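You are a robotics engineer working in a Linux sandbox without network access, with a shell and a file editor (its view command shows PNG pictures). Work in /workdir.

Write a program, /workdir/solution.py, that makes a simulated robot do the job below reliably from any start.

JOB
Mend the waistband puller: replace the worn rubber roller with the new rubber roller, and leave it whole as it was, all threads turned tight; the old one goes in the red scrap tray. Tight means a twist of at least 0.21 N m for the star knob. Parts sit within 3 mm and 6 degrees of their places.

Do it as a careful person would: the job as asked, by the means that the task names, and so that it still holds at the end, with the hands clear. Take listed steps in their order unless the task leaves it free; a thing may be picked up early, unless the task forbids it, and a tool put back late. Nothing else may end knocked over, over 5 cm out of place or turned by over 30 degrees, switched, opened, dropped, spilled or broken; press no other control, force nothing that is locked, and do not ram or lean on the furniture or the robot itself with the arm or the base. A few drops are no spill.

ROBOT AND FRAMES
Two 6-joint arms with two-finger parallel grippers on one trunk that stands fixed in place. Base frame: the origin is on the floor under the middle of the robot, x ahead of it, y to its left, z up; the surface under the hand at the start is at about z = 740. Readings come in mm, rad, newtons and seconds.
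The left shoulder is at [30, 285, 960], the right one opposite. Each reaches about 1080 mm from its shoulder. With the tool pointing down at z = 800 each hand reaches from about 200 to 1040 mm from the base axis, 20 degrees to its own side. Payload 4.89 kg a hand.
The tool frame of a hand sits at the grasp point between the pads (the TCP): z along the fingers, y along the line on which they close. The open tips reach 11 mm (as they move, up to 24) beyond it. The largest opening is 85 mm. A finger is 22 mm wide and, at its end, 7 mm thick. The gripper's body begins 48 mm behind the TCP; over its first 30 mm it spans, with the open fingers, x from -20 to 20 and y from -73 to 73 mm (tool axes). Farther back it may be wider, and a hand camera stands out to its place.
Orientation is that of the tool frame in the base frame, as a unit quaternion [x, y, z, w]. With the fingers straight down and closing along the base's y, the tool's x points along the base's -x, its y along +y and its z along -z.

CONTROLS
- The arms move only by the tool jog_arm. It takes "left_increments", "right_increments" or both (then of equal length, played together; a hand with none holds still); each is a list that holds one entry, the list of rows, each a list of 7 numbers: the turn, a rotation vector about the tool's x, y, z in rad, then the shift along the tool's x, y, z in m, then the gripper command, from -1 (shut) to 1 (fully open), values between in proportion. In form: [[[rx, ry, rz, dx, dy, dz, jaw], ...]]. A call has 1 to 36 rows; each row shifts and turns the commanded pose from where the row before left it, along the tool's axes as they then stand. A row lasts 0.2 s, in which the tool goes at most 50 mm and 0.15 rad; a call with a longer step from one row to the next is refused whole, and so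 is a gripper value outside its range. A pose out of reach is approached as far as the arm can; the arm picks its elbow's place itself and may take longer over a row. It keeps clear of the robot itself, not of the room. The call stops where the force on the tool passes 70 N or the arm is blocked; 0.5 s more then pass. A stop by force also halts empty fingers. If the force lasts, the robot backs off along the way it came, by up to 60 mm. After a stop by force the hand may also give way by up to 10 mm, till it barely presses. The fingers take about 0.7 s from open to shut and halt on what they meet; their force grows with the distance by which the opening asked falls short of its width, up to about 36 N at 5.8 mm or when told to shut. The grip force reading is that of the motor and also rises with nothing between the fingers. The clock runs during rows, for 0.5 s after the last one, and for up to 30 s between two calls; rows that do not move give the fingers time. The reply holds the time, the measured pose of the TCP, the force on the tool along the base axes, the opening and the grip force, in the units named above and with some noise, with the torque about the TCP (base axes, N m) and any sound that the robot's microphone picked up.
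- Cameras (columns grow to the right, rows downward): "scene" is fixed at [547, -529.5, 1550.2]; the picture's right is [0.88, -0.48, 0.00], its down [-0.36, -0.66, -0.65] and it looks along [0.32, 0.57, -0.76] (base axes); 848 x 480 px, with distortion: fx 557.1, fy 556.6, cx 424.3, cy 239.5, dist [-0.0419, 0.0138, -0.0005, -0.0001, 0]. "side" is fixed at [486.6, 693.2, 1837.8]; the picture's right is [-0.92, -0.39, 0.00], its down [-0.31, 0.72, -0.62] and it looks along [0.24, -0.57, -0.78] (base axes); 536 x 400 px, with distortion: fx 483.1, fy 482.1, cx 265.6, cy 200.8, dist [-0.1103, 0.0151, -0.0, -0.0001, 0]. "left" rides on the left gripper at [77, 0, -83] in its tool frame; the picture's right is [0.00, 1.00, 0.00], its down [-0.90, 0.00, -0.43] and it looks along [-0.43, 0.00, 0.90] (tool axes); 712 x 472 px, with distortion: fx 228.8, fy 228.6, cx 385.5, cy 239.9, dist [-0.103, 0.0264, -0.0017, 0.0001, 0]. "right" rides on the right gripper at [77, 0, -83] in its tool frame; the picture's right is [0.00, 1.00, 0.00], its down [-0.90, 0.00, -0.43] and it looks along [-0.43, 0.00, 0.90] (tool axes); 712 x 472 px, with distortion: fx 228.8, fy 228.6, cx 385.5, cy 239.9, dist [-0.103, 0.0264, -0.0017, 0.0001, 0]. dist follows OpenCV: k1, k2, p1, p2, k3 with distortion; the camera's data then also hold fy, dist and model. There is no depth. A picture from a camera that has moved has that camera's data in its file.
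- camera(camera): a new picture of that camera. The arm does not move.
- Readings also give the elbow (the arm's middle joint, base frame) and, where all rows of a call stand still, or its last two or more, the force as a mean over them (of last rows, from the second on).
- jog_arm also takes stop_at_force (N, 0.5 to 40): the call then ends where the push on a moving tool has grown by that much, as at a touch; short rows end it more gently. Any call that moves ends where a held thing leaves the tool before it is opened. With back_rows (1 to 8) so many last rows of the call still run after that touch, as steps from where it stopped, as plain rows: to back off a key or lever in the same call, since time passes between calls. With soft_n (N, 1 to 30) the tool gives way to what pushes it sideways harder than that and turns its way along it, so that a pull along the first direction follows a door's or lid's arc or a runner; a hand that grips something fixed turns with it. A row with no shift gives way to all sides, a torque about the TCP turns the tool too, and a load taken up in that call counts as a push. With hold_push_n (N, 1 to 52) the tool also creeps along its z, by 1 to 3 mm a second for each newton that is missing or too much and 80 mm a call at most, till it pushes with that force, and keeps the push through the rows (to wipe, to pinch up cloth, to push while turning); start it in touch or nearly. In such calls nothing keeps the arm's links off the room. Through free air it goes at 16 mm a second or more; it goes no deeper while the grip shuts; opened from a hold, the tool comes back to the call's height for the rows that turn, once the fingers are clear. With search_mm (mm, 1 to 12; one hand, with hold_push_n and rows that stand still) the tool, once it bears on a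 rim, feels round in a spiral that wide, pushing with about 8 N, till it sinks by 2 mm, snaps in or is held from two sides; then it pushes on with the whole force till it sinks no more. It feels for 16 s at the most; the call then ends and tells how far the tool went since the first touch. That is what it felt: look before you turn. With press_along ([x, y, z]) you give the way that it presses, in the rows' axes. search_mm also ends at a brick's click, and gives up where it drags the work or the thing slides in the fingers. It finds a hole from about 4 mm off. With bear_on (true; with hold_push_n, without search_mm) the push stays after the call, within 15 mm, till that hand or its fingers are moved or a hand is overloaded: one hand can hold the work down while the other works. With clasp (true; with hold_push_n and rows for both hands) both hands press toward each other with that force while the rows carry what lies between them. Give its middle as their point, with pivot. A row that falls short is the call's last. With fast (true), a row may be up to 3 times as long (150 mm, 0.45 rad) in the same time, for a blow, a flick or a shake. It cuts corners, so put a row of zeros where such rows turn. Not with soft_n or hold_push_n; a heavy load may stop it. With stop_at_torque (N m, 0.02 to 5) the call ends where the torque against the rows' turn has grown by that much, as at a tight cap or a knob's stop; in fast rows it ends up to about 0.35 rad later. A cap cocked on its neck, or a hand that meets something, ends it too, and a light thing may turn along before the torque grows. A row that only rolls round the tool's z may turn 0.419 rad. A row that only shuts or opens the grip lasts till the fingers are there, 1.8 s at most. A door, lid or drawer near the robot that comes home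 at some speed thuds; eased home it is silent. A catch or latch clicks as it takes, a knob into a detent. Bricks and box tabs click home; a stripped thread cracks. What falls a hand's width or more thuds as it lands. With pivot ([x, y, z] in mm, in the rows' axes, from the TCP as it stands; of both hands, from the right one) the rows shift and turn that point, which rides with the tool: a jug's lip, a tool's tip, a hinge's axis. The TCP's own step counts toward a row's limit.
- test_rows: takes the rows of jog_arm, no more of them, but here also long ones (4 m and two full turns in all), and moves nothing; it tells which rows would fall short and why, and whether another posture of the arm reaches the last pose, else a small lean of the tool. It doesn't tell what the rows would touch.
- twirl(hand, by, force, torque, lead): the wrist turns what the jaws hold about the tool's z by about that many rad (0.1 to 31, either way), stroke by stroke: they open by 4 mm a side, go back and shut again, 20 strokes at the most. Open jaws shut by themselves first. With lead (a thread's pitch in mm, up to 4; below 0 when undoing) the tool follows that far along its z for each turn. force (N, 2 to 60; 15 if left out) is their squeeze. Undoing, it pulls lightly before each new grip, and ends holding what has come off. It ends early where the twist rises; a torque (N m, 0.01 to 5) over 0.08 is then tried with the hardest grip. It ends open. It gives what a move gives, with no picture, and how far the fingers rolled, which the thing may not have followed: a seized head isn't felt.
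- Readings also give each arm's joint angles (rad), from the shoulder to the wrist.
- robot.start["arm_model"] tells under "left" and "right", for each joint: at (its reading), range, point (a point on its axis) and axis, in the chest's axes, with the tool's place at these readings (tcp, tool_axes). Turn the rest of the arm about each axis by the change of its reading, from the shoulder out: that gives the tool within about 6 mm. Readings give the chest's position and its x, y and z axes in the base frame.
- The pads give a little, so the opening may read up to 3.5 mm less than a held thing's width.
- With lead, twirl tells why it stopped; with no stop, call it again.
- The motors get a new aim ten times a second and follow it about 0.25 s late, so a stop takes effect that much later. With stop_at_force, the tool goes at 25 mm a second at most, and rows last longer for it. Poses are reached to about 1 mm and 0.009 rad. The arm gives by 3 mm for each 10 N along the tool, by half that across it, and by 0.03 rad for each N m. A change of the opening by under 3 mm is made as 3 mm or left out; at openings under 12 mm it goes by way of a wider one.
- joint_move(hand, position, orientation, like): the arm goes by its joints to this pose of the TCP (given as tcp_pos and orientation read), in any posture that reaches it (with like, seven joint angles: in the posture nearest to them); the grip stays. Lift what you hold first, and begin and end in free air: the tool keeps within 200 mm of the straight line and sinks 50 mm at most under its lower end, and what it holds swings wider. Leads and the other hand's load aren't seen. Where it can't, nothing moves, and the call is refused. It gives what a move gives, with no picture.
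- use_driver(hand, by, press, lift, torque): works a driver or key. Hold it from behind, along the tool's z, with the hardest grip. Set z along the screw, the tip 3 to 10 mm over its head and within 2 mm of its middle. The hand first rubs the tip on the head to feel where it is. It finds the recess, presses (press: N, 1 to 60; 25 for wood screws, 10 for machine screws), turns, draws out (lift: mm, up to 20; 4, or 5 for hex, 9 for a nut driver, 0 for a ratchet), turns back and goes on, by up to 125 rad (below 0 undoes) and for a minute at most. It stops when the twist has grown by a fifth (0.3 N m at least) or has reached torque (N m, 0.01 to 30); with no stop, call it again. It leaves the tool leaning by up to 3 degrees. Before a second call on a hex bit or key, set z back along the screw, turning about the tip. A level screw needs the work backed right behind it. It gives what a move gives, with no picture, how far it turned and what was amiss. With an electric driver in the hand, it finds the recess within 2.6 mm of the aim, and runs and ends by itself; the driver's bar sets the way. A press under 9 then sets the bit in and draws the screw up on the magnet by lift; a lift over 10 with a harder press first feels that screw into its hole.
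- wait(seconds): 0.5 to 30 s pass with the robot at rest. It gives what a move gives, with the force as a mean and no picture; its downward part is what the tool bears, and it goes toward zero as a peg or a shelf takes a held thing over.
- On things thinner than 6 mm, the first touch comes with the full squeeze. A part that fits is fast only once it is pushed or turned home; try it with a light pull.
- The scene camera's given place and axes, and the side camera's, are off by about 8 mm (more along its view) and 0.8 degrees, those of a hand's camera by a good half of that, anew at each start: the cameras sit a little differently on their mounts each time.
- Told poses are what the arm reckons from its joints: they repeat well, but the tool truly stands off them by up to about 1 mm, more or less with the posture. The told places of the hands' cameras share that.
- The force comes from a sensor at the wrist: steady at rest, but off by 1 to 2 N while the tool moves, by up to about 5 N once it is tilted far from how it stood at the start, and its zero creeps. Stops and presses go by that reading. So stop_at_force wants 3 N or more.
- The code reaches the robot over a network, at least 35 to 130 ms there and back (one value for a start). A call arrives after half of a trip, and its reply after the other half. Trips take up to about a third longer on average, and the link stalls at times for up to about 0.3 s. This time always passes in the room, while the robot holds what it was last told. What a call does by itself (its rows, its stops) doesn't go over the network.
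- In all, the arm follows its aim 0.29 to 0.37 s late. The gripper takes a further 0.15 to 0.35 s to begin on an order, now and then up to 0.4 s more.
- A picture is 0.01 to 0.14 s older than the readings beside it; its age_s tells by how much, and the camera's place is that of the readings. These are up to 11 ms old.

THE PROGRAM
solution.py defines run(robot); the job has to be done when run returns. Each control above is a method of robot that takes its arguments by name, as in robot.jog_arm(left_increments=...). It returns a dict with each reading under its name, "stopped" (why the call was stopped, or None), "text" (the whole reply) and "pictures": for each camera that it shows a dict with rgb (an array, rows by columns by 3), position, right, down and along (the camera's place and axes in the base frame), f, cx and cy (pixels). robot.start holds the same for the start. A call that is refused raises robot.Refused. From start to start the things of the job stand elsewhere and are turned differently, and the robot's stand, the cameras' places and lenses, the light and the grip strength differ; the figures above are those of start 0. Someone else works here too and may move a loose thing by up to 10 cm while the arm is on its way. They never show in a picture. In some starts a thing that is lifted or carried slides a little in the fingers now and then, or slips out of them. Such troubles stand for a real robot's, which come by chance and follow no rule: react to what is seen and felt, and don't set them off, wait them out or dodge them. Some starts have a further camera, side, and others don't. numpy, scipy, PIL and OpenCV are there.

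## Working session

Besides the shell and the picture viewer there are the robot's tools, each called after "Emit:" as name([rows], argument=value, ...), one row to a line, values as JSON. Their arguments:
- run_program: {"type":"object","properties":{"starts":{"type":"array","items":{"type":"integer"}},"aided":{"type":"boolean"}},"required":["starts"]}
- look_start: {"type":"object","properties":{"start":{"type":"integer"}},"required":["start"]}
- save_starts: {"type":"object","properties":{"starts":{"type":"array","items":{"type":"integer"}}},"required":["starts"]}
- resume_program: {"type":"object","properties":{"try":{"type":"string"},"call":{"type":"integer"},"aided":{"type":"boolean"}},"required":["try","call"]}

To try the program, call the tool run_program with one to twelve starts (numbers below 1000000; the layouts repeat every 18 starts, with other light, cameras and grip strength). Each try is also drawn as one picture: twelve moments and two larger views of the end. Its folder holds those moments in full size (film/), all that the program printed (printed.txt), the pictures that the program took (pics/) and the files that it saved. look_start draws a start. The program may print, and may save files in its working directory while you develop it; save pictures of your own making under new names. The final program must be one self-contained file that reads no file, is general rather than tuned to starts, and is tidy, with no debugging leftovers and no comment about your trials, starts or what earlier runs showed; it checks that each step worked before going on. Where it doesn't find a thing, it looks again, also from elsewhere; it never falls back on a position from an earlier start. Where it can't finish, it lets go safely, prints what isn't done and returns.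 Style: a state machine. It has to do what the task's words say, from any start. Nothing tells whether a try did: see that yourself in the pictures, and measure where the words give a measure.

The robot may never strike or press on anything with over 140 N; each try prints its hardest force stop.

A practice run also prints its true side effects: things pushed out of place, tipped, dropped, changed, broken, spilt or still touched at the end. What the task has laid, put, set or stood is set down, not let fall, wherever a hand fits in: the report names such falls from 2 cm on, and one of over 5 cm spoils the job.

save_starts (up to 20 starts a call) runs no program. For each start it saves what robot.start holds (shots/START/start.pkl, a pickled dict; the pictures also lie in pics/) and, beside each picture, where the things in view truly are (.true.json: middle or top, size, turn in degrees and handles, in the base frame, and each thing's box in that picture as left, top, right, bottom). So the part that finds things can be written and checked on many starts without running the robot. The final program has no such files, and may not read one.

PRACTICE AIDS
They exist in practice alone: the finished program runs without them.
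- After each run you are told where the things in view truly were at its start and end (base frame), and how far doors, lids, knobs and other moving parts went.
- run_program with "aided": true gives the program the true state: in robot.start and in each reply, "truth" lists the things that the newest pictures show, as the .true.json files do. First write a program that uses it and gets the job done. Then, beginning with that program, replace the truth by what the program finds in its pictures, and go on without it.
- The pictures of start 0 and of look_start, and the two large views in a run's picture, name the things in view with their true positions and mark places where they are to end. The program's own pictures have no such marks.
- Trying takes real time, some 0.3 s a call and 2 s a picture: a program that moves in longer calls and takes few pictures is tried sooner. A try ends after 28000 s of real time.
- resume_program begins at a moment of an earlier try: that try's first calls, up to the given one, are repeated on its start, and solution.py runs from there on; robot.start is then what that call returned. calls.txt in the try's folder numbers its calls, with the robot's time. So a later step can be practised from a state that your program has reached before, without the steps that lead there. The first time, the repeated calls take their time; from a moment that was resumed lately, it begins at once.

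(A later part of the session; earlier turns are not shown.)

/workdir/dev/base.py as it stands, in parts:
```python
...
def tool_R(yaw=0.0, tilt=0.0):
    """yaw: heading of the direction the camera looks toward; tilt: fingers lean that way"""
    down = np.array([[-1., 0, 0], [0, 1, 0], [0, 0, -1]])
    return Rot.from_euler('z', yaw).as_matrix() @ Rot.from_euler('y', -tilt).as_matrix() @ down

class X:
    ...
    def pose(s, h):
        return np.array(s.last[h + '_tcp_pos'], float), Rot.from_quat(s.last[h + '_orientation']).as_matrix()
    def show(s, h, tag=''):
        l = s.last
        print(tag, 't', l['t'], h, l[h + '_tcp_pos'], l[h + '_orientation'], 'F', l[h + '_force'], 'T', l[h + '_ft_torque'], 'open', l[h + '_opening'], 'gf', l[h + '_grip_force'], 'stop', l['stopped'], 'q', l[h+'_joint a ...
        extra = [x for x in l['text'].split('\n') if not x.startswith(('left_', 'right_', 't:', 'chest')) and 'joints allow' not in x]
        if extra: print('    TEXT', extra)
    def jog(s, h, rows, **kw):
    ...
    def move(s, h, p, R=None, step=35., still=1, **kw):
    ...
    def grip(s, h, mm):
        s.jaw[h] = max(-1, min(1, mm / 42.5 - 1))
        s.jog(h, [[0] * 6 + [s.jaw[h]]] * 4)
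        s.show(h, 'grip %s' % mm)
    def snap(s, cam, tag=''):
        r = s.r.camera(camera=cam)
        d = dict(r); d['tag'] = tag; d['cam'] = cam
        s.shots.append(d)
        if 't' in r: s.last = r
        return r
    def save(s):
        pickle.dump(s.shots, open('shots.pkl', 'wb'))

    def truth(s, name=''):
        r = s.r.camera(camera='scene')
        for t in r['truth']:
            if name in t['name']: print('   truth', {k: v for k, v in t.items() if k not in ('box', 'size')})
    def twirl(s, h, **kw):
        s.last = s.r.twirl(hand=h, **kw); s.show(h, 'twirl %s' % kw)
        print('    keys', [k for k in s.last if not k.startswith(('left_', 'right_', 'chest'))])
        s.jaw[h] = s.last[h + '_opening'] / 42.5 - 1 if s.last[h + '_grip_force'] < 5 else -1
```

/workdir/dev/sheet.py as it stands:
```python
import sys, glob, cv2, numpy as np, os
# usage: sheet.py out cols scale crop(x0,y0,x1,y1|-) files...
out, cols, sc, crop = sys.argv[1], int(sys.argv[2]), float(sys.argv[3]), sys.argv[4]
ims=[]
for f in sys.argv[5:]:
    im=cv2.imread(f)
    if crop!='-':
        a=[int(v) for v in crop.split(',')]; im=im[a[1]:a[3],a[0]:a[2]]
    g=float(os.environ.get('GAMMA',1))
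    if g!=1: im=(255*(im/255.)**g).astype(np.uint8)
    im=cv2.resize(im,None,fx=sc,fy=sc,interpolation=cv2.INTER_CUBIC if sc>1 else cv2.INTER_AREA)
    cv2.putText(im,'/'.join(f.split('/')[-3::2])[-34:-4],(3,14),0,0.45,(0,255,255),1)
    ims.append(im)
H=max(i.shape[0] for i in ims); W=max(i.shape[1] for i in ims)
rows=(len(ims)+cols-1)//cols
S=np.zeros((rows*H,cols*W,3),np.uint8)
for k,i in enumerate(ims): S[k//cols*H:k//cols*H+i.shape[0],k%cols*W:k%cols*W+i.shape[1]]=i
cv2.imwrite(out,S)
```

View /workdir/v/a.png

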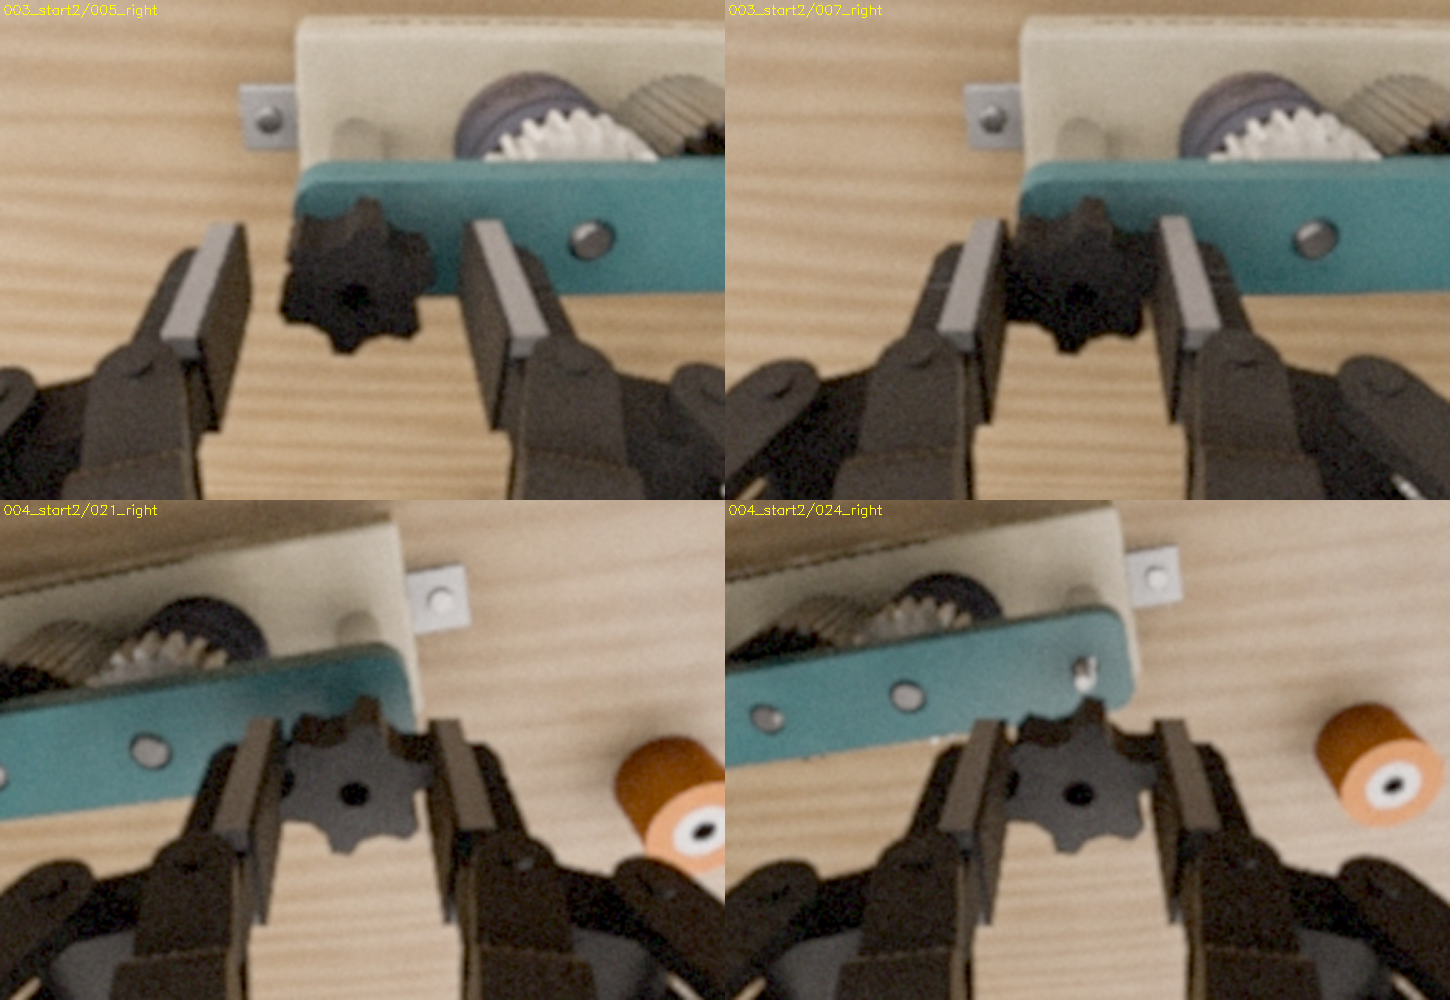

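```bash
cd /workdir; cat > dev/e4.py <<'EOF'
def run(robot):
    x = X(robot); h = 'right'
    p, R = x.pose(h)
    x.move(h, [690, -90, 891], tool_R(0))
    x.move(h, [690, -90, 775]); 
    x.move(h, [690, -90, 760], step=2, stop_at_force=4); x.snap(h)
    x.grip(h, 45); x.snap(h)
    x.move(h, [690, -90, 810]); x.snap(h)
    x.move(h, [690, -90, 900]);
    x.move(h, [650, -250, 1000]);
    h = 'left'
    x.move(h, [820, 77, 900], tool_R(0))
    x.grip(h, 45)
    x.move(h, [820, 77, 849], tool_R(0)); x.snap(h)
    for i in range(5):
        x.twirl(h, by=-31, force=30, lead=-1.0)
        if x.last[h+'_opening'] < 35: break
    p, R = x.pose(h)
    x.move(h, p + [0, 0, 30]); x.snap(h)
    x.move(h, [690, 90, 891], tool_R(0))
    x.move(h, [690, 90, 775]); 
    x.move(h, [690, 90, 760], step=2, stop_at_force=4)
    x.grip(h, 45)
    x.move(h, [690, 90, 900]);
    x.move(h, [650, 250, 1000]);
    h = 'right'
    x.move(h, [820, 0, 880], tool_R(0)); x.snap(h)
    x.move(h, [820, 0, 880], tool_R(np.pi/2)); x.snap(h)
    x.move(h, [820, 0, 838], tool_R(np.pi/2)); x.snap(h)
    x.grip(h, 0); x.snap(h)
    x.move(h, [820, 0, 845], tool_R(np.pi/2), step=1); x.snap(h)
    x.move(h, [820, 0, 870], tool_R(np.pi/2), step=3); x.snap(h)
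    x.truth()
    x.move(h, [740, 0, 870], tool_R(np.pi/2)); x.snap(h)
    x.move(h, [740, 0, 775]); 
    x.move(h, [740, 0, 760], step=2, stop_at_force=4); x.snap(h)
    x.grip(h, 50)
    x.move(h, [740, 0, 880]); x.snap(h)
    x.move(h, [820, -23, 880], tool_R(0)); x.snap(h)
    x.move(h, [820, -23, 850], tool_R(0)); x.snap(h)
    x.move(h, [790, 0, 850], tool_R(0, 0.4)); x.snap(h)
    x.move(h, [820, -23, 880], tool_R(np.pi/2)); x.snap(h)
    x.truth()
    x.save()
EOF
cat dev/base.py dev/e4.py > solution.py
```

```text
(no output)
```

Emit:
resume_program(try="004_start2", call=17, aided=true)

```text
start 2: the program ran to its end; ended at 499 s after 55 calls; force stops 0; side effects: none; picture: runs/005_start2/film.png
truly, at the start (base frame, mm): new rubber roller middle [720.0, -196.0, 758.0], turned 79.0 degrees; nylon gear middle [820.0, -23.0, 806.0], turned -90.0 degrees; bearing plate middle [820.0, 0.0, 818.0], turned -90.0 degrees; star knob middle [820.0, 77.0, 832.0], turned -90.0 degrees; star knob middle [820.0, -77.0, 832.0], turned -90.0 degrees; worn rubber roller middle [820.0, -23.0, 782.0], turned -90.0 degrees; red scrap tray top [851.0, 300.0, 744.0], turned -63.0 degrees; red scrap tray middle [851.0, 300.0, 755.0], turned -63.0 degrees
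truly, at the end (base frame, mm): new rubber roller middle [720.0, -196.0, 758.0], turned 79.0 degrees; nylon gear middle [821.0, -24.0, 806.0], turned -91.0 degrees; bearing plate middle [740.0, 0.0, 745.0], turned -90.0 degrees; star knob middle [690.0, 90.0, 749.0], turned -90.0 degrees; star knob middle [690.0, -91.0, 749.0], turned -91.0 degrees; worn rubber roller middle [820.0, -23.0, 782.0], turned -90.0 degrees; red scrap tray top [851.0, 300.0, 744.0], turned -63.0 degrees; puller leaflet middle [1127.0, 86.0, 873.0], turned -82.0 degrees; red scrap tray middle [851.0, 300.0, 755.0], turned -63.0 degrees
4, 0.96, 0.0, 1.136, 2.098, 1.567, -1.189]
    TEXT ["stopped in row 8 (right hand): the force on the tool changed by as much as was asked; the commanded pose now lies on the row's line, as far along as the tool got"]
grip 50 t 487.5 right [740.0, 0.1, 764.7] [0.708, -0.706, -0.001, -0.002] F [-1.2, 0.9, -0.6] T [-0.07, 0.04, 0.03] open 49.9 gf 0.1 stop None q [0.384, 0.96, 0.0, 1.138, 2.101, 1.569, -1.187]
move [740.   0. 880.] t 489.2 right [740.0, -0.3, 879.9] [0.707, -0.707, -0.001, -0.001] F [0.6, 1.3, -0.5] T [-0.2, 0.1, -0.01] open 50.4 gf 0.1 stop None q [0.384, 0.836, 0.0, 1.056, 1.892, 1.567, -1.189]
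move [820. -23. 880.] t 492.8 right [819.9, -22.7, 880.4] [-0.003, 1.0, 0.0, -0.001] F [1.4, 0.7, -0.3] T [-0.11, 0.22, -0.01] open 50.4 gf 0.0 stop None q [0.325, 1.011, 0.0, 0.721, 1.731, 1.569, 0.319]
move [820. -23. 850.] t 493.9 right [820.0, -22.8, 849.9] [0.002, 1.0, -0.002, 0.003] F [0.1, 1.2, 0.6] T [-0.17, 0.04, -0.01] open 50.4 gf 0.2 stop None q [0.326, 1.028, 0.0, 0.768, 1.801, 1.578, 0.33]
move [790.   0. 850.] t 495.7 right [790.6, 0.6, 850.0] [-0.002, 0.98, 0.001, 0.197] F [0.0, 1.2, -0.9] T [-0.17, -0.03, -0.09] open 50.4 gf 0.1 stop None q [0.405, 0.857, 0.0, 1.251, 2.477, 1.721, 0.374]
move [820. -23. 880.] t 499.2 right [819.4, -23.6, 880.0] [-0.705, 0.709, -0.002, 0.001] F [0.9, 0.9, 0.2] T [-0.16, 0.14, -0.01] open 50.4 gf 0.1 stop None q [0.325, 1.005, 0.0, 0.735, 1.744, 1.573, -1.241]
   truth {'name': 'new rubber roller', 'centre': [720.0, -196.0, 758.0], 'yaw': 79.0, 'tilt': 0, 'foot_top_z': [740.0, 776.0]}
   truth {'name': 'nylon gear', 'centre': [821.0, -24.0, 806.0], 'yaw': -91.0, 'tilt': 0, 'foot_top_z': [800.0, 812.0]}
   truth {'name': 'bearing plate', 'centre': [740.0, 0.0, 745.0], 'yaw': -90.0, 'tilt': 0, 'foot_top_z': [740.0, 750.0]}
   truth {'name': 'star knob', 'centre': [690.0, 90.0, 749.0], 'yaw': -90.0, 'tilt': 0, 'foot_top_z': [740.0, 759.0]}
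   truth {'name': 'star knob', 'centre': [690.0, -91.0, 749.0], 'yaw': -91.0, 'tilt': 0, 'foot_top_z': [740.0, 759.0]}
   truth {'name': 'worn rubber roller', 'centre': [820.0, -23.0, 782.0], 'yaw': -90.0, 'tilt': 0, 'foot_top_z': [764.0, 800.0]}
   truth {'name': 'red scrap tray', 'top': [851.0, 300.0, 744.0], 'yaw': -63.0}
   truth {'name': 'puller leaflet', 'centre': [1127.0, 86.0, 873.0], 'yaw': -82.0, 'tilt': 0, 'foot_top_z': [740.0, 1005.0]}
   truth {'name': 'red scrap tray', 'centre': [851.0, 300.0, 755.0], 'yaw': -63.0, 'tilt': 0, 'foot_top_z': [740.0, 770.0]}
```

```bash
cd /workdir; grep -v truth runs/005_start2/printed.txt | sed 's/ q \[.*//' | cut -c1-200 | head -42; tail -22 runs/005_start2/calls.txt | tr '\n' ';'; ls runs/005_start2/pics/*right.png | tail -16 | tr '\n' ' '; python3 dev/sheet.py v/a.png 3 1.5 200,120,570,420 $(ls runs/005_start2/pics/*right.png | tail -15)
```

```text
move [690. -90. 891.] t 231.7 right [689.6, -89.5, 891.5] [-0.001, 1.0, -0.003, 0.002] F [1.5, 0.9, 0.2] T [-0.11, 0.23, -0.01] open 31.3 gf 36.0 stop None
move [690. -90. 775.] t 233.3 right [689.9, -89.8, 774.9] [-0.002, 1.0, -0.003, 0.001] F [0.3, 1.1, -0.6] T [-0.16, 0.05, 0.01] open 31.3 gf 36.2 stop None
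move [690. -90. 760.] t 235.2 right [689.5, -89.8, 767.8] [-0.002, 1.0, -0.003, 0.001] F [1.0, 1.7, 1.2] T [-0.21, 0.13, 0.01] open 31.3 gf 35.4 stop stopped in row 7 (right hand): the force on the to
    TEXT ["stopped in row 7 (right hand): the force on the tool changed by as much as was asked; the commanded pose now lies on the row's line, as far along as the tool got"]
grip 45 t 237.2 right [689.5, -89.8, 767.8] [-0.002, 1.0, -0.003, 0.001] F [1.0, 1.9, 0.4] T [-0.27, 0.12, 0.01] open 44.9 gf 0.2 stop None
move [690. -90. 810.] t 238.5 right [689.8, -90.0, 809.9] [-0.002, 1.0, -0.003, 0.001] F [0.8, 0.4, 0.0] T [-0.08, 0.12, -0.01] open 44.9 gf 0.0 stop None
move [690. -90. 900.] t 240.1 right [690.5, -90.5, 899.7] [-0.002, 1.0, -0.003, 0.001] F [1.1, 1.3, -0.4] T [-0.18, 0.16, -0.01] open 44.9 gf 0.1 stop None
move [ 650. -250. 1000.] t 242.1 right [649.1, -250.5, 999.4] [-0.002, 1.0, -0.003, 0.002] F [1.3, 1.1, -0.1] T [-0.17, 0.2, 0.01] open 44.9 gf 0.0 stop None
move [820.  77. 900.] t 245.2 left [819.4, 76.5, 899.8] [0.0, 1.0, 0.0, 0.0] F [-0.5, -0.3, 0.3] T [0.04, -0.09, -0.01] open 85.1 gf 0.0 stop None
grip 45 t 247.3 left [819.4, 76.6, 899.9] [0.0, 1.0, 0.0, 0.0] F [0.0, 0.1, 0.3] T [-0.02, -0.03, 0.0] open 45.3 gf 0.1 stop None
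move [820.  77. 849.] t 248.6 left [820.0, 77.3, 849.5] [0.0, 1.0, 0.0, 0.0] F [-0.6, 0.5, 0.1] T [-0.06, -0.11, 0.0] open 45.3 gf 0.1 stop None
twirl {'by': -31, 'force': 30, 'lead': -1.0} t 319.8 left [819.8, 77.2, 852.8] [0.938, -0.348, 0.0, -0.004] F [0.2, -0.7, -0.4] T [0.1, 0.05, 0.01] open 46.0 gf 0.1 stop None
    TEXT ['fingers rolled: -15.01', 'strokes: 6']
twirl {'by': -31, 'force': 30, 'lead': -1.0} t 386.3 left [820.3, 76.9, 854.5] [0.937, -0.349, -0.006, 0.001] F [0.0, 0.3, -0.9] T [-0.04, -0.01, 0.01] open 46.7 gf 0.0 stop None
    TEXT ['fingers rolled: -12.566', 'strokes: 5']
twirl {'by': -31, 'force': 30, 'lead': -1.0} t 450.0 left [820.3, 77.1, 861.1] [0.936, -0.351, -0.002, 0.004] F [-0.1, 0.2, -0.8] T [-0.01, -0.03, -0.01] open 31.3 gf 35.6 stop it has come off its thr
    TEXT ['fingers rolled: -12.566', 'strokes: 5', 'stopped: it has come off its thread and is still held']
move [820.3  77.1 891.1] t 451.1 left [820.2, 77.1, 891.2] [0.936, -0.351, -0.003, 0.003] F [-0.9, 0.5, -0.2] T [-0.08, -0.13, -0.03] open 31.3 gf 35.5 stop None
move [690.  90. 891.] t 455.8 left [689.8, 89.5, 891.6] [-0.003, 1.0, -0.001, -0.001] F [0.5, 0.0, -0.9] T [0.01, 0.08, 0.0] open 31.3 gf 35.9 stop None
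move [690.  90. 775.] t 457.5 left [690.8, 90.4, 775.0] [-0.003, 1.0, -0.001, -0.001] F [0.0, 0.2, 0.0] T [-0.05, 0.0, 0.01] open 31.3 gf 35.6 stop None
move [690.  90. 760.] t 459.4 left [690.2, 90.0, 767.2] [-0.003, 1.0, -0.001, -0.002] F [-0.3, 0.1, 0.3] T [-0.01, -0.08, 0.01] open 31.3 gf 36.1 stop stopped in row 7 (left hand): the force on the to
    TEXT ["stopped in row 7 (left hand): the force on the tool changed by as much as was asked; the commanded pose now lies on the row's line, as far along as the tool got"]
grip 45 t 461.2 left [690.2, 89.9, 767.2] [-0.003, 1.0, -0.001, -0.001] F [-0.3, 0.0, -0.3] T [0.0, -0.07, 0.01] open 44.9 gf 0.1 stop None
move [690.  90. 900.] t 462.9 left [689.4, 90.3, 900.0] [-0.003, 1.0, -0.001, -0.001] F [0.4, -0.4, -0.8] T [0.05, 0.02, -0.01] open 44.9 gf 0.1 stop None
move [ 650.  250. 1000.] t 465.0 left [651.1, 250.6, 999.3] [-0.004, 1.0, -0.001, -0.001] F [-0.2, -0.5, -0.5] T [0.08, -0.04, 0.0] open 44.9 gf 0.1 stop None
move [820.   0. 880.] t 467.9 right [819.7, 0.8, 879.8] [-0.002, 1.0, -0.002, 0.001] F [1.1, 1.3, 0.1] T [-0.19, 0.17, -0.01] open 44.9 gf 0.1 stop None
move [820.   0. 880.] t 471.5 right [820.1, -0.3, 880.1] [-0.705, 0.71, 0.001, 0.001] F [0.5, 0.6, 0.0] T [-0.1, 0.1, 0.0] open 44.9 gf 0.0 stop None
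move [820.   0. 838.] t 472.8 right [820.0, -0.6, 837.8] [0.707, -0.707, -0.001, -0.001] F [0.0, 1.2, 0.7] T [-0.18, 0.03, 0.01] open 44.9 gf 0.0 stop None
grip 0 t 475.0 right [820.0, -0.6, 837.8] [0.707, -0.707, -0.001, -0.001] F [0.7, 1.4, 0.2] T [-0.17, 0.08, 0.02] open 32.0 gf 36.0 stop None
move [820.   0. 845.] t 477.5 right [820.5, 0.3, 844.6] [0.707, -0.707, -0.001, -0.001] F [1.0, 0.9, -1.2] T [-0.13, 0.18, -0.01] open 32.0 gf 35.8 stop None
move [820.   0. 870.] t 480.2 right [820.2, 0.6, 870.3] [-0.707, 0.707, -0.001, -0.003] F [0.9, 1.3, -1.5] T [-0.21, 0.15, -0.01] open 32.0 gf 35.8 stop None
move [740.   0. 870.] t 481.8 right [739.3, -0.4, 869.7] [0.707, -0.707, -0.001, -0.002] F [1.7, 1.5, -1.8] T [-0.23, 0.26, 0.0] open 32.0 gf 35.4 stop None
move [740.   0. 775.] t 483.4 right [740.0, -0.3, 775.2] [0.707, -0.707, -0.001, -0.002] F [0.9, 0.9, -1.2] T [-0.13, 0.14, 0.02] open 32.0 gf 35.4 stop None
move [740.   0. 760.] t 485.6 right [740.3, -0.0, 764.8] [0.708, -0.706, -0.001, -0.001] F [0.0, 1.3, -0.1] T [-0.35, 0.05, 0.0] open 32.0 gf 36.3 stop stopped in row 8 (right hand): the force on the 
    TEXT ["stopped in row 8 (right hand): the force on the tool changed by as much as was asked; the commanded pose now lies on the row's line, as far along as the tool got"]
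grip 50 t 487.5 right [740.0, 0.1, 764.7] [0.708, -0.706, -0.001, -0.002] F [-1.2, 0.9, -0.6] T [-0.07, 0.04, 0.03] open 49.9 gf 0.1 stop None
move [740.   0. 880.] t 489.2 right [740.0, -0.3, 879.9] [0.707, -0.707, -0.001, -0.001] F [0.6, 1.3, -0.5] T [-0.2, 0.1, -0.01] open 50.4 gf 0.1 stop None
move [820. -23. 880.] t 492.8 right [819.9, -22.7, 880.4] [-0.003, 1.0, 0.0, -0.001] F [1.4, 0.7, -0.3] T [-0.11, 0.22, -0.01] open 50.4 gf 0.0 stop None
move [820. -23. 850.] t 493.9 right [820.0, -22.8, 849.9] [0.002, 1.0, -0.002, 0.003] F [0.1, 1.2, 0.6] T [-0.17, 0.04, -0.01] open 50.4 gf 0.2 stop None
move [790.   0. 850.] t 495.7 right [790.6, 0.6, 850.0] [-0.002, 0.98, 0.001, 0.197] F [0.0, 1.2, -0.9] T [-0.17, -0.03, -0.09] open 50.4 gf 0.1 stop None
move [820. -23. 880.] t 499.2 right [819.4, -23.6, 880.0] [-0.705, 0.709, -0.002, 0.001] F [0.9, 0.9, 0.2] T [-0.16, 0.14, -0.01] open 50.4 gf 0.1 stop None
51 477.5 s jog_arm;52 477.5 s camera;53 480.2 s jog_arm;54 480.3 s camera;55 480.3 s camera;56 481.8 s jog_arm;57 481.9 s camera;58 483.4 s jog_arm;59 485.6 s jog_arm;60 485.6 s camera;61 487.5 s jog_arm;62 489.2 s jog_arm;63 489.3 s camera;64 492.8 s jog_arm;65 492.8 s camera;66 493.9 s jog_arm;67 494.0 s camera;68 495.7 s jog_arm;69 495.7 s camera;70 499.2 s jog_arm;71 499.2 s camera;72 499.3 s camera;runs/005_start2/pics/028_right.png runs/005_start2/pics/031_right.png runs/005_start2/pics/033_right.png runs/005_start2/pics/055_right.png runs/005_start2/pics/057_right.png runs/005_start2/pics/059_right.png runs/005_start2/pics/062_right.png runs/005_start2/pics/064_right.png runs/005_start2/pics/066_right.png runs/005_start2/pics/069_right.png runs/005_start2/pics/072_right.png runs/005_start2/pics/075_right.png runs/005_start2/pics/077_right.png runs/005_start2/pics/079_right.png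 runs/005_start2/pics/081_right.png runs/005_start2/pics/083_right.png 
```

View /workdir/v/a.png

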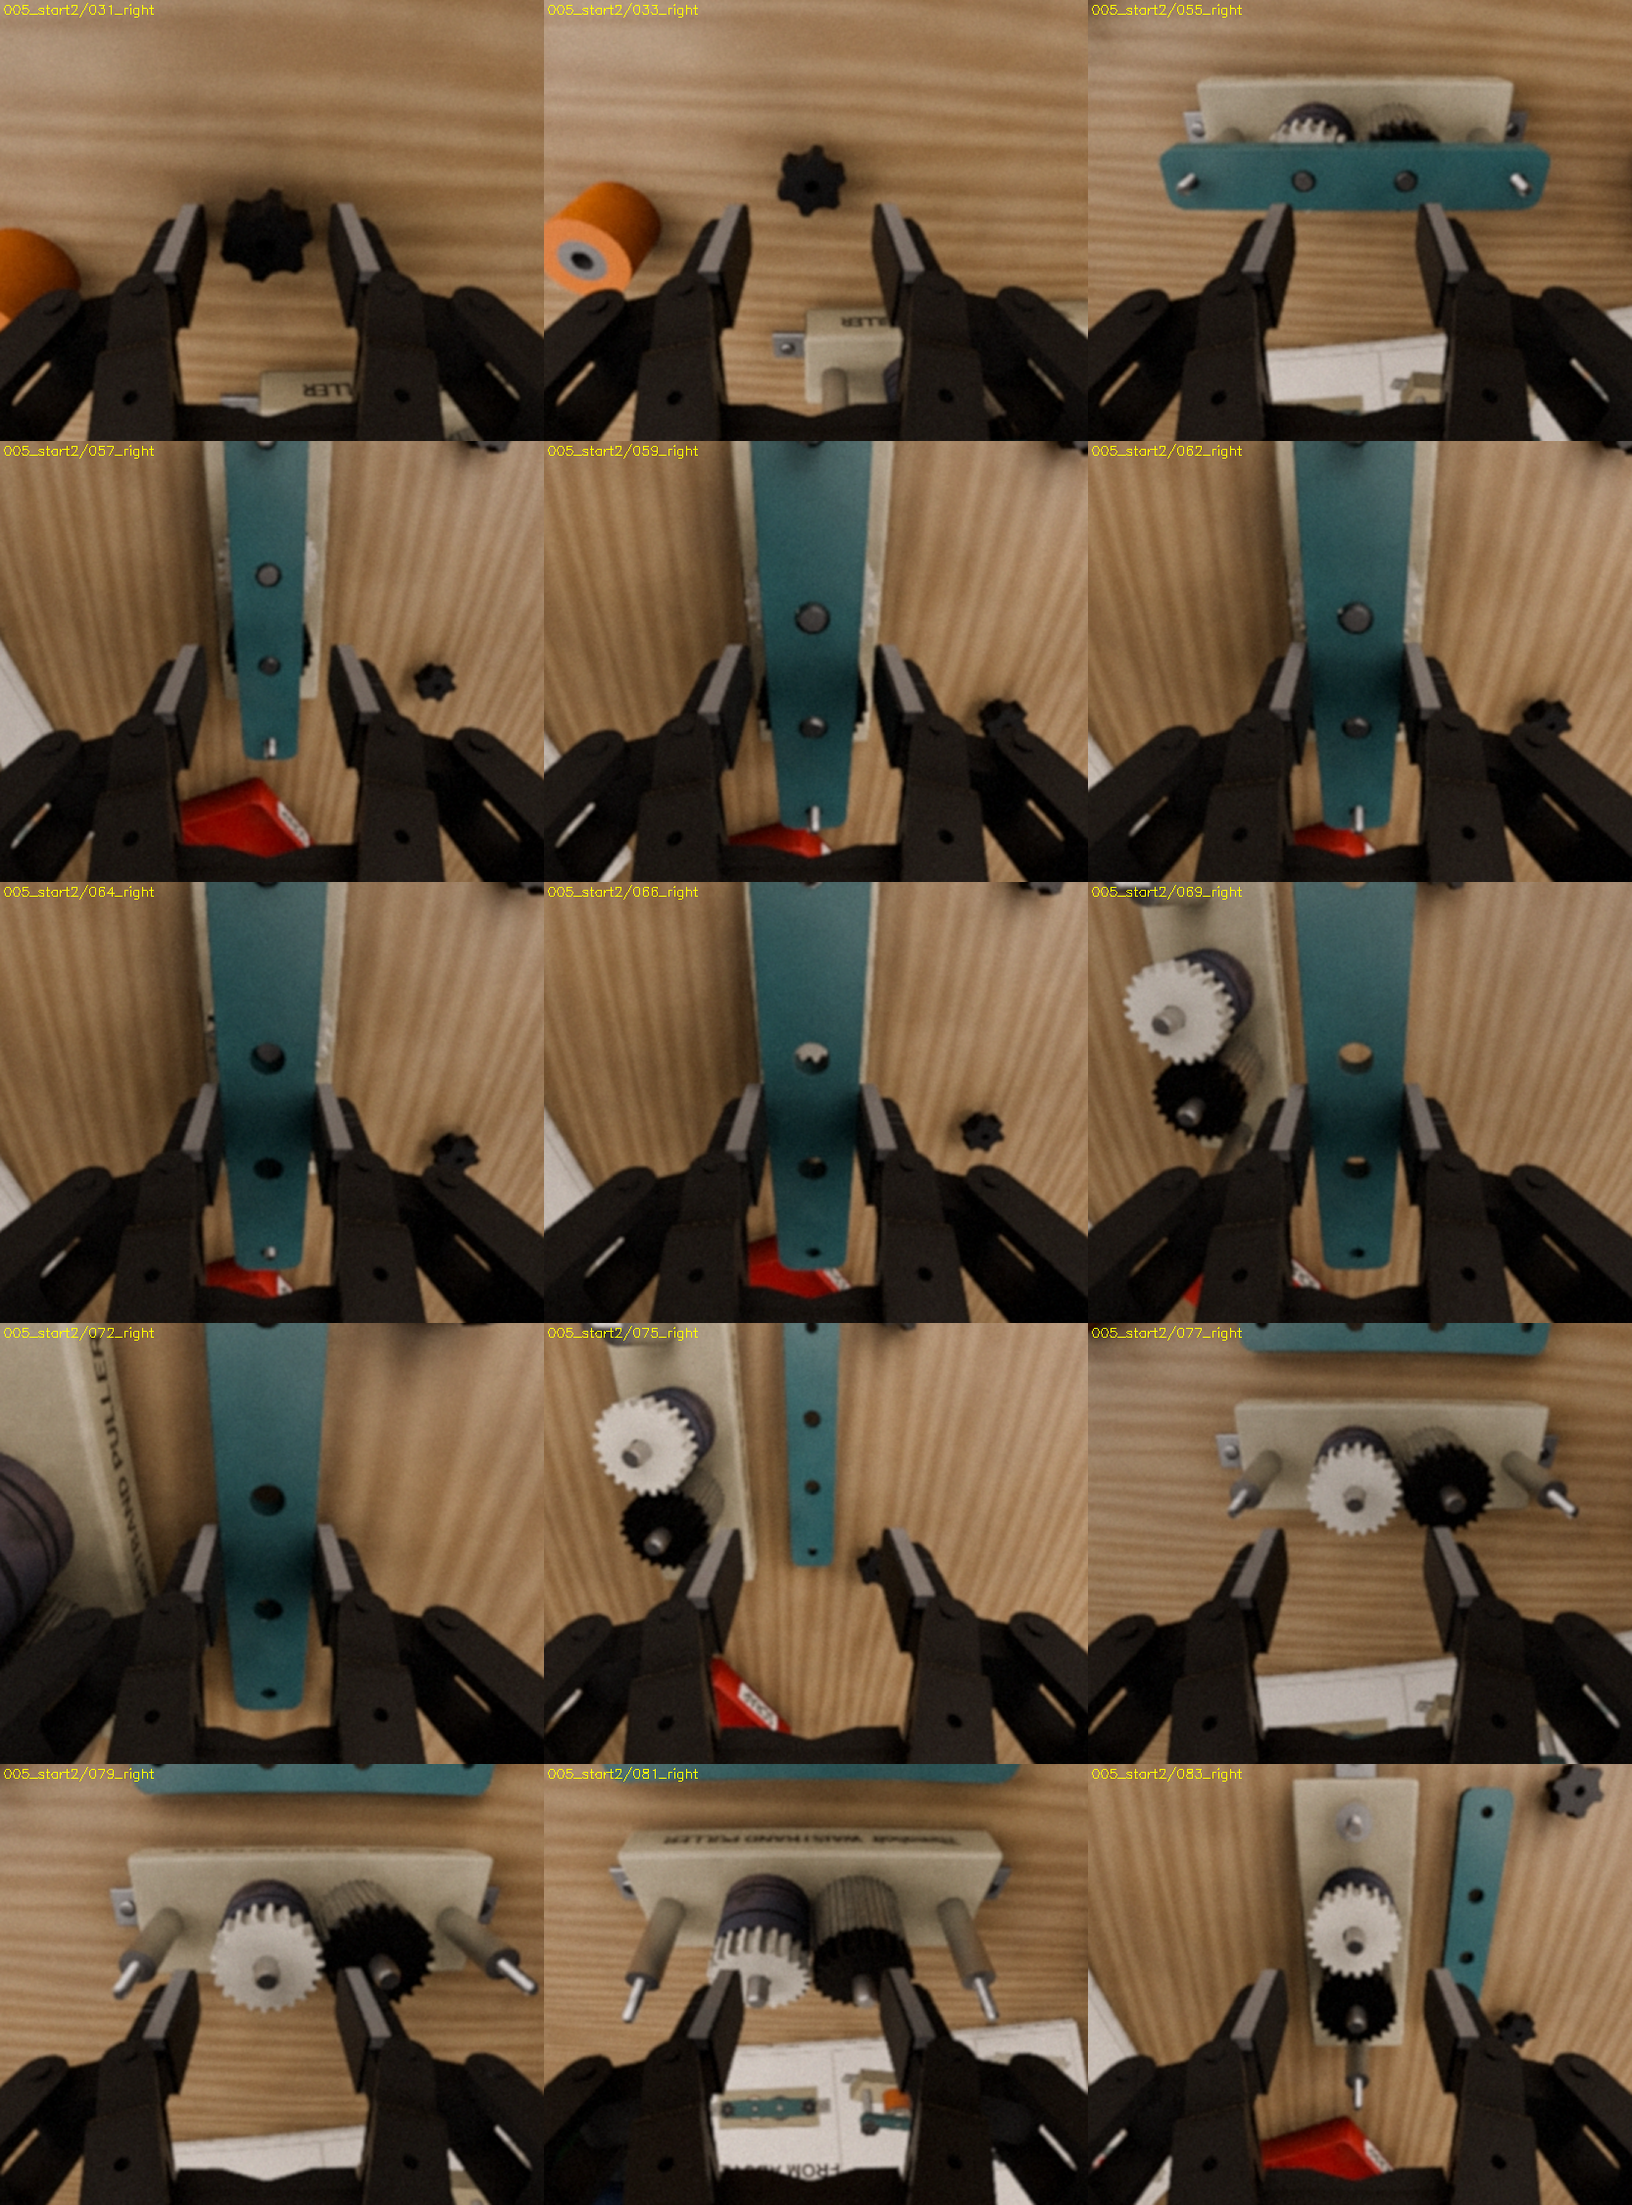

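```bash
cd /workdir; python3 - <<'EOF'
s=open('dev/base.py').read()
s=s.replace("""l[h + '_orientation'], 'F'""","'F'").replace(""", 'stop', l['stopped'], 'q', l[h+'_joint angles'])""",""", 'STOP' if l['stopped'] else '')""")
s=s.replace("if extra: print('    TEXT', extra)","if extra and 'as was asked' not in extra[0]: print('    TEXT', extra)")
s=s.replace("""        print('    keys', [k for k in s.last if not k.startswith(('left_', 'right_', 'chest'))])\n""","")
s=s.replace("""print('   truth', {k: v for k, v in t.items() if k not in ('box', 'size')})""","""print('   truth', *[v for k, v in t.items() if k not in ('box', 'size')])""")
open('dev/base.py','w').write(s)
EOF
cat > dev/e5.py <<'EOF'
def run(robot):
    x = X(robot); h = 'right'
    Y = tool_R(np.pi/2)
    x.grip(h, 62)
    x.move(h, [820, -23, 823.5], Y); x.snap(h)
    x.grip(h, 0); x.snap(h)
    x.move(h, [820, -23, 870], Y, step=4); x.snap(h)
    x.move(h, [800, -190, 870], Y)
    x.move(h, [800, -190, 772], Y)
    x.move(h, [800, -190, 755], step=2, stop_at_force=4)
    x.grip(h, 62)
    x.move(h, [800, -190, 810], Y); x.snap(h)
    x.move(h, [800, -190, 880], Y)
    x.move(h, [820, -23, 880], Y); x.snap(h)
    x.move(h, [820, -23, 797], Y); x.snap(h)
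    x.grip(h, 0); x.snap(h)
    x.move(h, [820, -23, 870], Y, step=4); x.snap(h)
    x.move(h, [760, -330, 870], Y)
    x.move(h, [760, -330, 780], Y)
    x.move(h, [760, -330, 765], step=2, stop_at_force=4)
    x.grip(h, 70)
    x.move(h, [760, -330, 820], Y); x.snap(h)
    x.move(h, [760, -330, 880], Y)
    x.move(h, [820, -23, 870], Y); x.snap(h)
    x.move(h, [820, -23, 850], tool_R(0)); x.snap(h)
    x.move(h, [790, -23, 840], tool_R(0, .5)); x.snap(h)
    x.move(h, [720, -196, 880], Y)
    x.move(h, [720, -196, 773], Y)
    x.grip(h, 0); x.snap(h)
    x.move(h, [720, -196, 880], Y)
    x.move(h, [820, -23, 880], Y); x.snap(h)
    x.move(h, [820, -23, 862], Y); x.snap(h)
    x.truth()
    x.save()
EOF
cat dev/base.py dev/e5.py > solution.py
```

```text
(no output)
```

Emit:
resume_program(try="005_start2", call=70, aided=true)

```text
start 2: the program ran to its end; ended at 559 s after 45 calls; force stops 0; side effects: wp roller is still touched; picture: runs/006_start2/film.png
truly, at the start (base frame, mm): new rubber roller middle [720.0, -196.0, 758.0], turned 79.0 degrees; nylon gear middle [820.0, -23.0, 806.0], turned -90.0 degrees; bearing plate middle [820.0, 0.0, 818.0], turned -90.0 degrees; star knob middle [820.0, 77.0, 832.0], turned -90.0 degrees; star knob middle [820.0, -77.0, 832.0], turned -90.0 degrees; worn rubber roller middle [820.0, -23.0, 782.0], turned -90.0 degrees; red scrap tray top [851.0, 300.0, 744.0], turned -63.0 degrees; red scrap tray middle [851.0, 300.0, 755.0], turned -63.0 degrees
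truly, at the end (base frame, mm): new rubber roller middle [820.0, -24.0, 847.0], turned 79.0 degrees; nylon gear middle [800.0, -191.0, 746.0], turned -91.0 degrees; bearing plate middle [740.0, 0.0, 745.0], turned -90.0 degrees; star knob middle [690.0, 90.0, 749.0], turned -90.0 degrees; star knob middle [690.0, -91.0, 749.0], turned -91.0 degrees; worn rubber roller middle [760.0, -331.0, 758.0], turned -90.0 degrees; red scrap tray top [851.0, 300.0, 744.0], turned -63.0 degrees; puller leaflet middle [1127.0, 86.0, 873.0], turned -82.0 degrees; red scrap tray middle [851.0, 300.0, 755.0], turned -63.0 degrees
en 46.0 gf 35.4 
move [820. -23. 870.] t 528.0 right [820.5, -22.6, 870.6] F [0.8, 0.7, -0.9] T [-0.11, 0.14, -0.02] open 46.0 gf 36.0 
move [ 760. -330.  870.] t 530.7 right [760.6, -330.6, 871.6] F [0.9, 1.3, -1.0] T [-0.19, 0.16, -0.01] open 46.0 gf 35.7 
move [ 760. -330.  780.] t 532.2 right [760.1, -330.1, 779.9] F [1.2, 0.9, -1.3] T [-0.13, 0.2, -0.01] open 46.0 gf 36.2 
move [ 760. -330.  765.] t 534.0 right [760.1, -330.0, 773.2] F [0.3, 0.1, 0.3] T [-0.03, 0.06, 0.0] open 46.0 gf 35.4 STOP
grip 70 t 535.9 right [760.1, -330.0, 773.2] F [0.5, 0.5, -0.5] T [-0.08, 0.09, 0.0] open 69.9 gf 0.2 
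move [ 760. -330.  820.] t 537.2 right [760.1, -330.2, 819.5] F [0.8, 0.5, -0.3] T [-0.08, 0.15, -0.02] open 69.9 gf 0.0 
move [ 760. -330.  880.] t 538.5 right [759.8, -329.7, 880.7] F [0.8, 0.2, -0.3] T [-0.04, 0.12, -0.01] open 69.9 gf 0.0 
move [820. -23. 870.] t 541.2 right [817.9, -22.9, 868.0] F [1.0, 0.7, -0.6] T [-0.12, 0.15, 0.02] open 69.9 gf 0.1 
move [820. -23. 850.] t 544.8 right [820.4, -23.2, 849.5] F [0.7, 1.1, 0.6] T [-0.16, 0.13, 0.0] open 69.9 gf 0.0 
move [790. -23. 840.] t 546.5 right [790.7, -23.2, 840.2] F [-0.2, 0.8, -0.5] T [-0.11, -0.03, -0.07] open 69.9 gf 0.1 
move [ 720. -196.  880.] t 550.1 right [719.8, -196.0, 880.3] F [1.4, 1.1, 0.7] T [-0.15, 0.23, -0.02] open 69.9 gf 0.0 
move [ 720. -196.  773.] t 551.8 right [719.6, -195.5, 773.6] F [0.0, 1.0, 0.0] T [-0.15, 0.02, 0.01] open 69.9 gf 0.2 
grip 0 t 553.9 right [719.7, -195.5, 773.7] F [-0.1, 0.8, 0.3] T [-0.15, 0.05, 0.01] open 45.3 gf 35.3 
move [ 720. -196.  880.] t 555.6 right [720.0, -196.2, 879.7] F [0.6, 1.0, -1.3] T [-0.15, 0.11, 0.0] open 45.3 gf 35.5 
move [820. -23. 880.] t 557.8 right [819.7, -22.6, 878.9] F [0.4, 0.4, -0.1] T [-0.08, 0.06, 0.01] open 45.3 gf 35.2 
move [820. -23. 862.] t 559.0 right [820.2, -23.1, 862.0] F [0.3, 0.3, -1.1] T [-0.05, 0.07, 0.0] open 45.3 gf 34.7 
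   truth new rubber roller [820.0, -24.0, 847.0] 79.0 0 [828.0, 865.0]
   truth nylon gear [800.0, -191.0, 746.0] -91.0 0 [740.0, 752.0]
   truth bearing plate [740.0, 0.0, 745.0] -90.0 0 [740.0, 750.0]
   truth star knob [690.0, 90.0, 749.0] -90.0 0 [740.0, 759.0]
   truth star knob [690.0, -91.0, 749.0] -91.0 0 [740.0, 759.0]
   truth worn rubber roller [760.0, -331.0, 758.0] -90.0 0 [740.0, 776.0]
   truth red scrap tray [851.0, 300.0, 744.0] -63.0
   truth puller leaflet [1127.0, 86.0, 873.0] -82.0 0 [740.0, 1005.0]
   truth red scrap tray [851.0, 300.0, 755.0] -63.0 0 [740.0, 770.0]
```

```bash
cd /workdir; head -14 runs/006_start2/printed.txt; tail -3 runs/006_start2/calls.txt | tr '\n' ';'; python3 dev/sheet.py v/a.png 3 1.7 240,150,530,370 $(ls runs/006_start2/pics/*right.png | tail -15 | sed '1d;7d;14d')
```

```text
grip 62 t 501.1 right [819.4, -23.5, 880.2] F [0.7, 1.0, 0.2] T [-0.17, 0.12, -0.01] open 62.3 gf 0.1 
move [820.  -23.  823.5] t 502.4 right [820.1, -22.8, 823.5] F [0.6, 0.9, 0.0] T [-0.14, 0.13, 0.02] open 62.3 gf 0.0 
grip 0 t 504.3 right [820.1, -22.7, 823.1] F [0.4, 1.2, 0.4] T [-0.2, 0.11, 0.01] open 45.5 gf 35.1 
move [820. -23. 870.] t 507.7 right [820.4, -22.9, 869.9] F [0.1, 1.0, -0.6] T [-0.15, 0.02, -0.02] open 45.5 gf 35.6 
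move [ 800. -190.  870.] t 509.6 right [799.7, -189.8, 871.7] F [0.1, 1.2, -0.4] T [-0.19, 0.05, -0.02] open 45.5 gf 35.5 
move [ 800. -190.  772.] t 511.1 right [799.6, -189.9, 771.7] F [0.5, 0.8, -0.2] T [-0.11, 0.09, 0.01] open 45.5 gf 34.9 
move [ 800. -190.  755.] t 513.1 right [799.8, -189.6, 763.1] F [1.0, 1.0, 0.3] T [-0.14, 0.16, 0.01] open 45.5 gf 35.4 STOP
grip 62 t 515.0 right [799.8, -189.6, 763.1] F [1.3, 1.1, -0.4] T [-0.16, 0.22, 0.01] open 62.8 gf 0.1 
move [ 800. -190.  810.] t 516.3 right [800.6, -190.1, 810.2] F [0.6, 1.7, -0.9] T [-0.24, 0.1, -0.02] open 62.8 gf 0.2 
move [ 800. -190.  880.] t 517.7 right [799.6, -190.3, 879.7] F [0.1, 0.6, -0.8] T [-0.11, 0.03, -0.02] open 62.8 gf 0.1 
move [820. -23. 880.] t 519.8 right [820.4, -22.7, 880.2] F [-0.1, 0.8, -0.7] T [-0.13, 0.01, -0.01] open 62.8 gf 0.1 
move [820. -23. 797.] t 521.3 right [820.4, -22.6, 796.5] F [0.1, 0.6, 0.1] T [-0.11, 0.04, 0.01] open 62.8 gf 0.0 
grip 0 t 523.2 right [820.4, -22.6, 796.7] F [0.9, 1.3, 0.1] T [-0.19, 0.13, 0.0] open 46.0 gf 35.4 
move [820. -23. 870.] t 528.0 right [820.5, -22.6, 870.6] F [0.8, 0.7, -0.9] T [-0.11, 0.14, -0.02] open 46.0 gf 36.0 
113 559.0 s jog_arm;114 559.0 s camera;115 559.1 s camera;
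```

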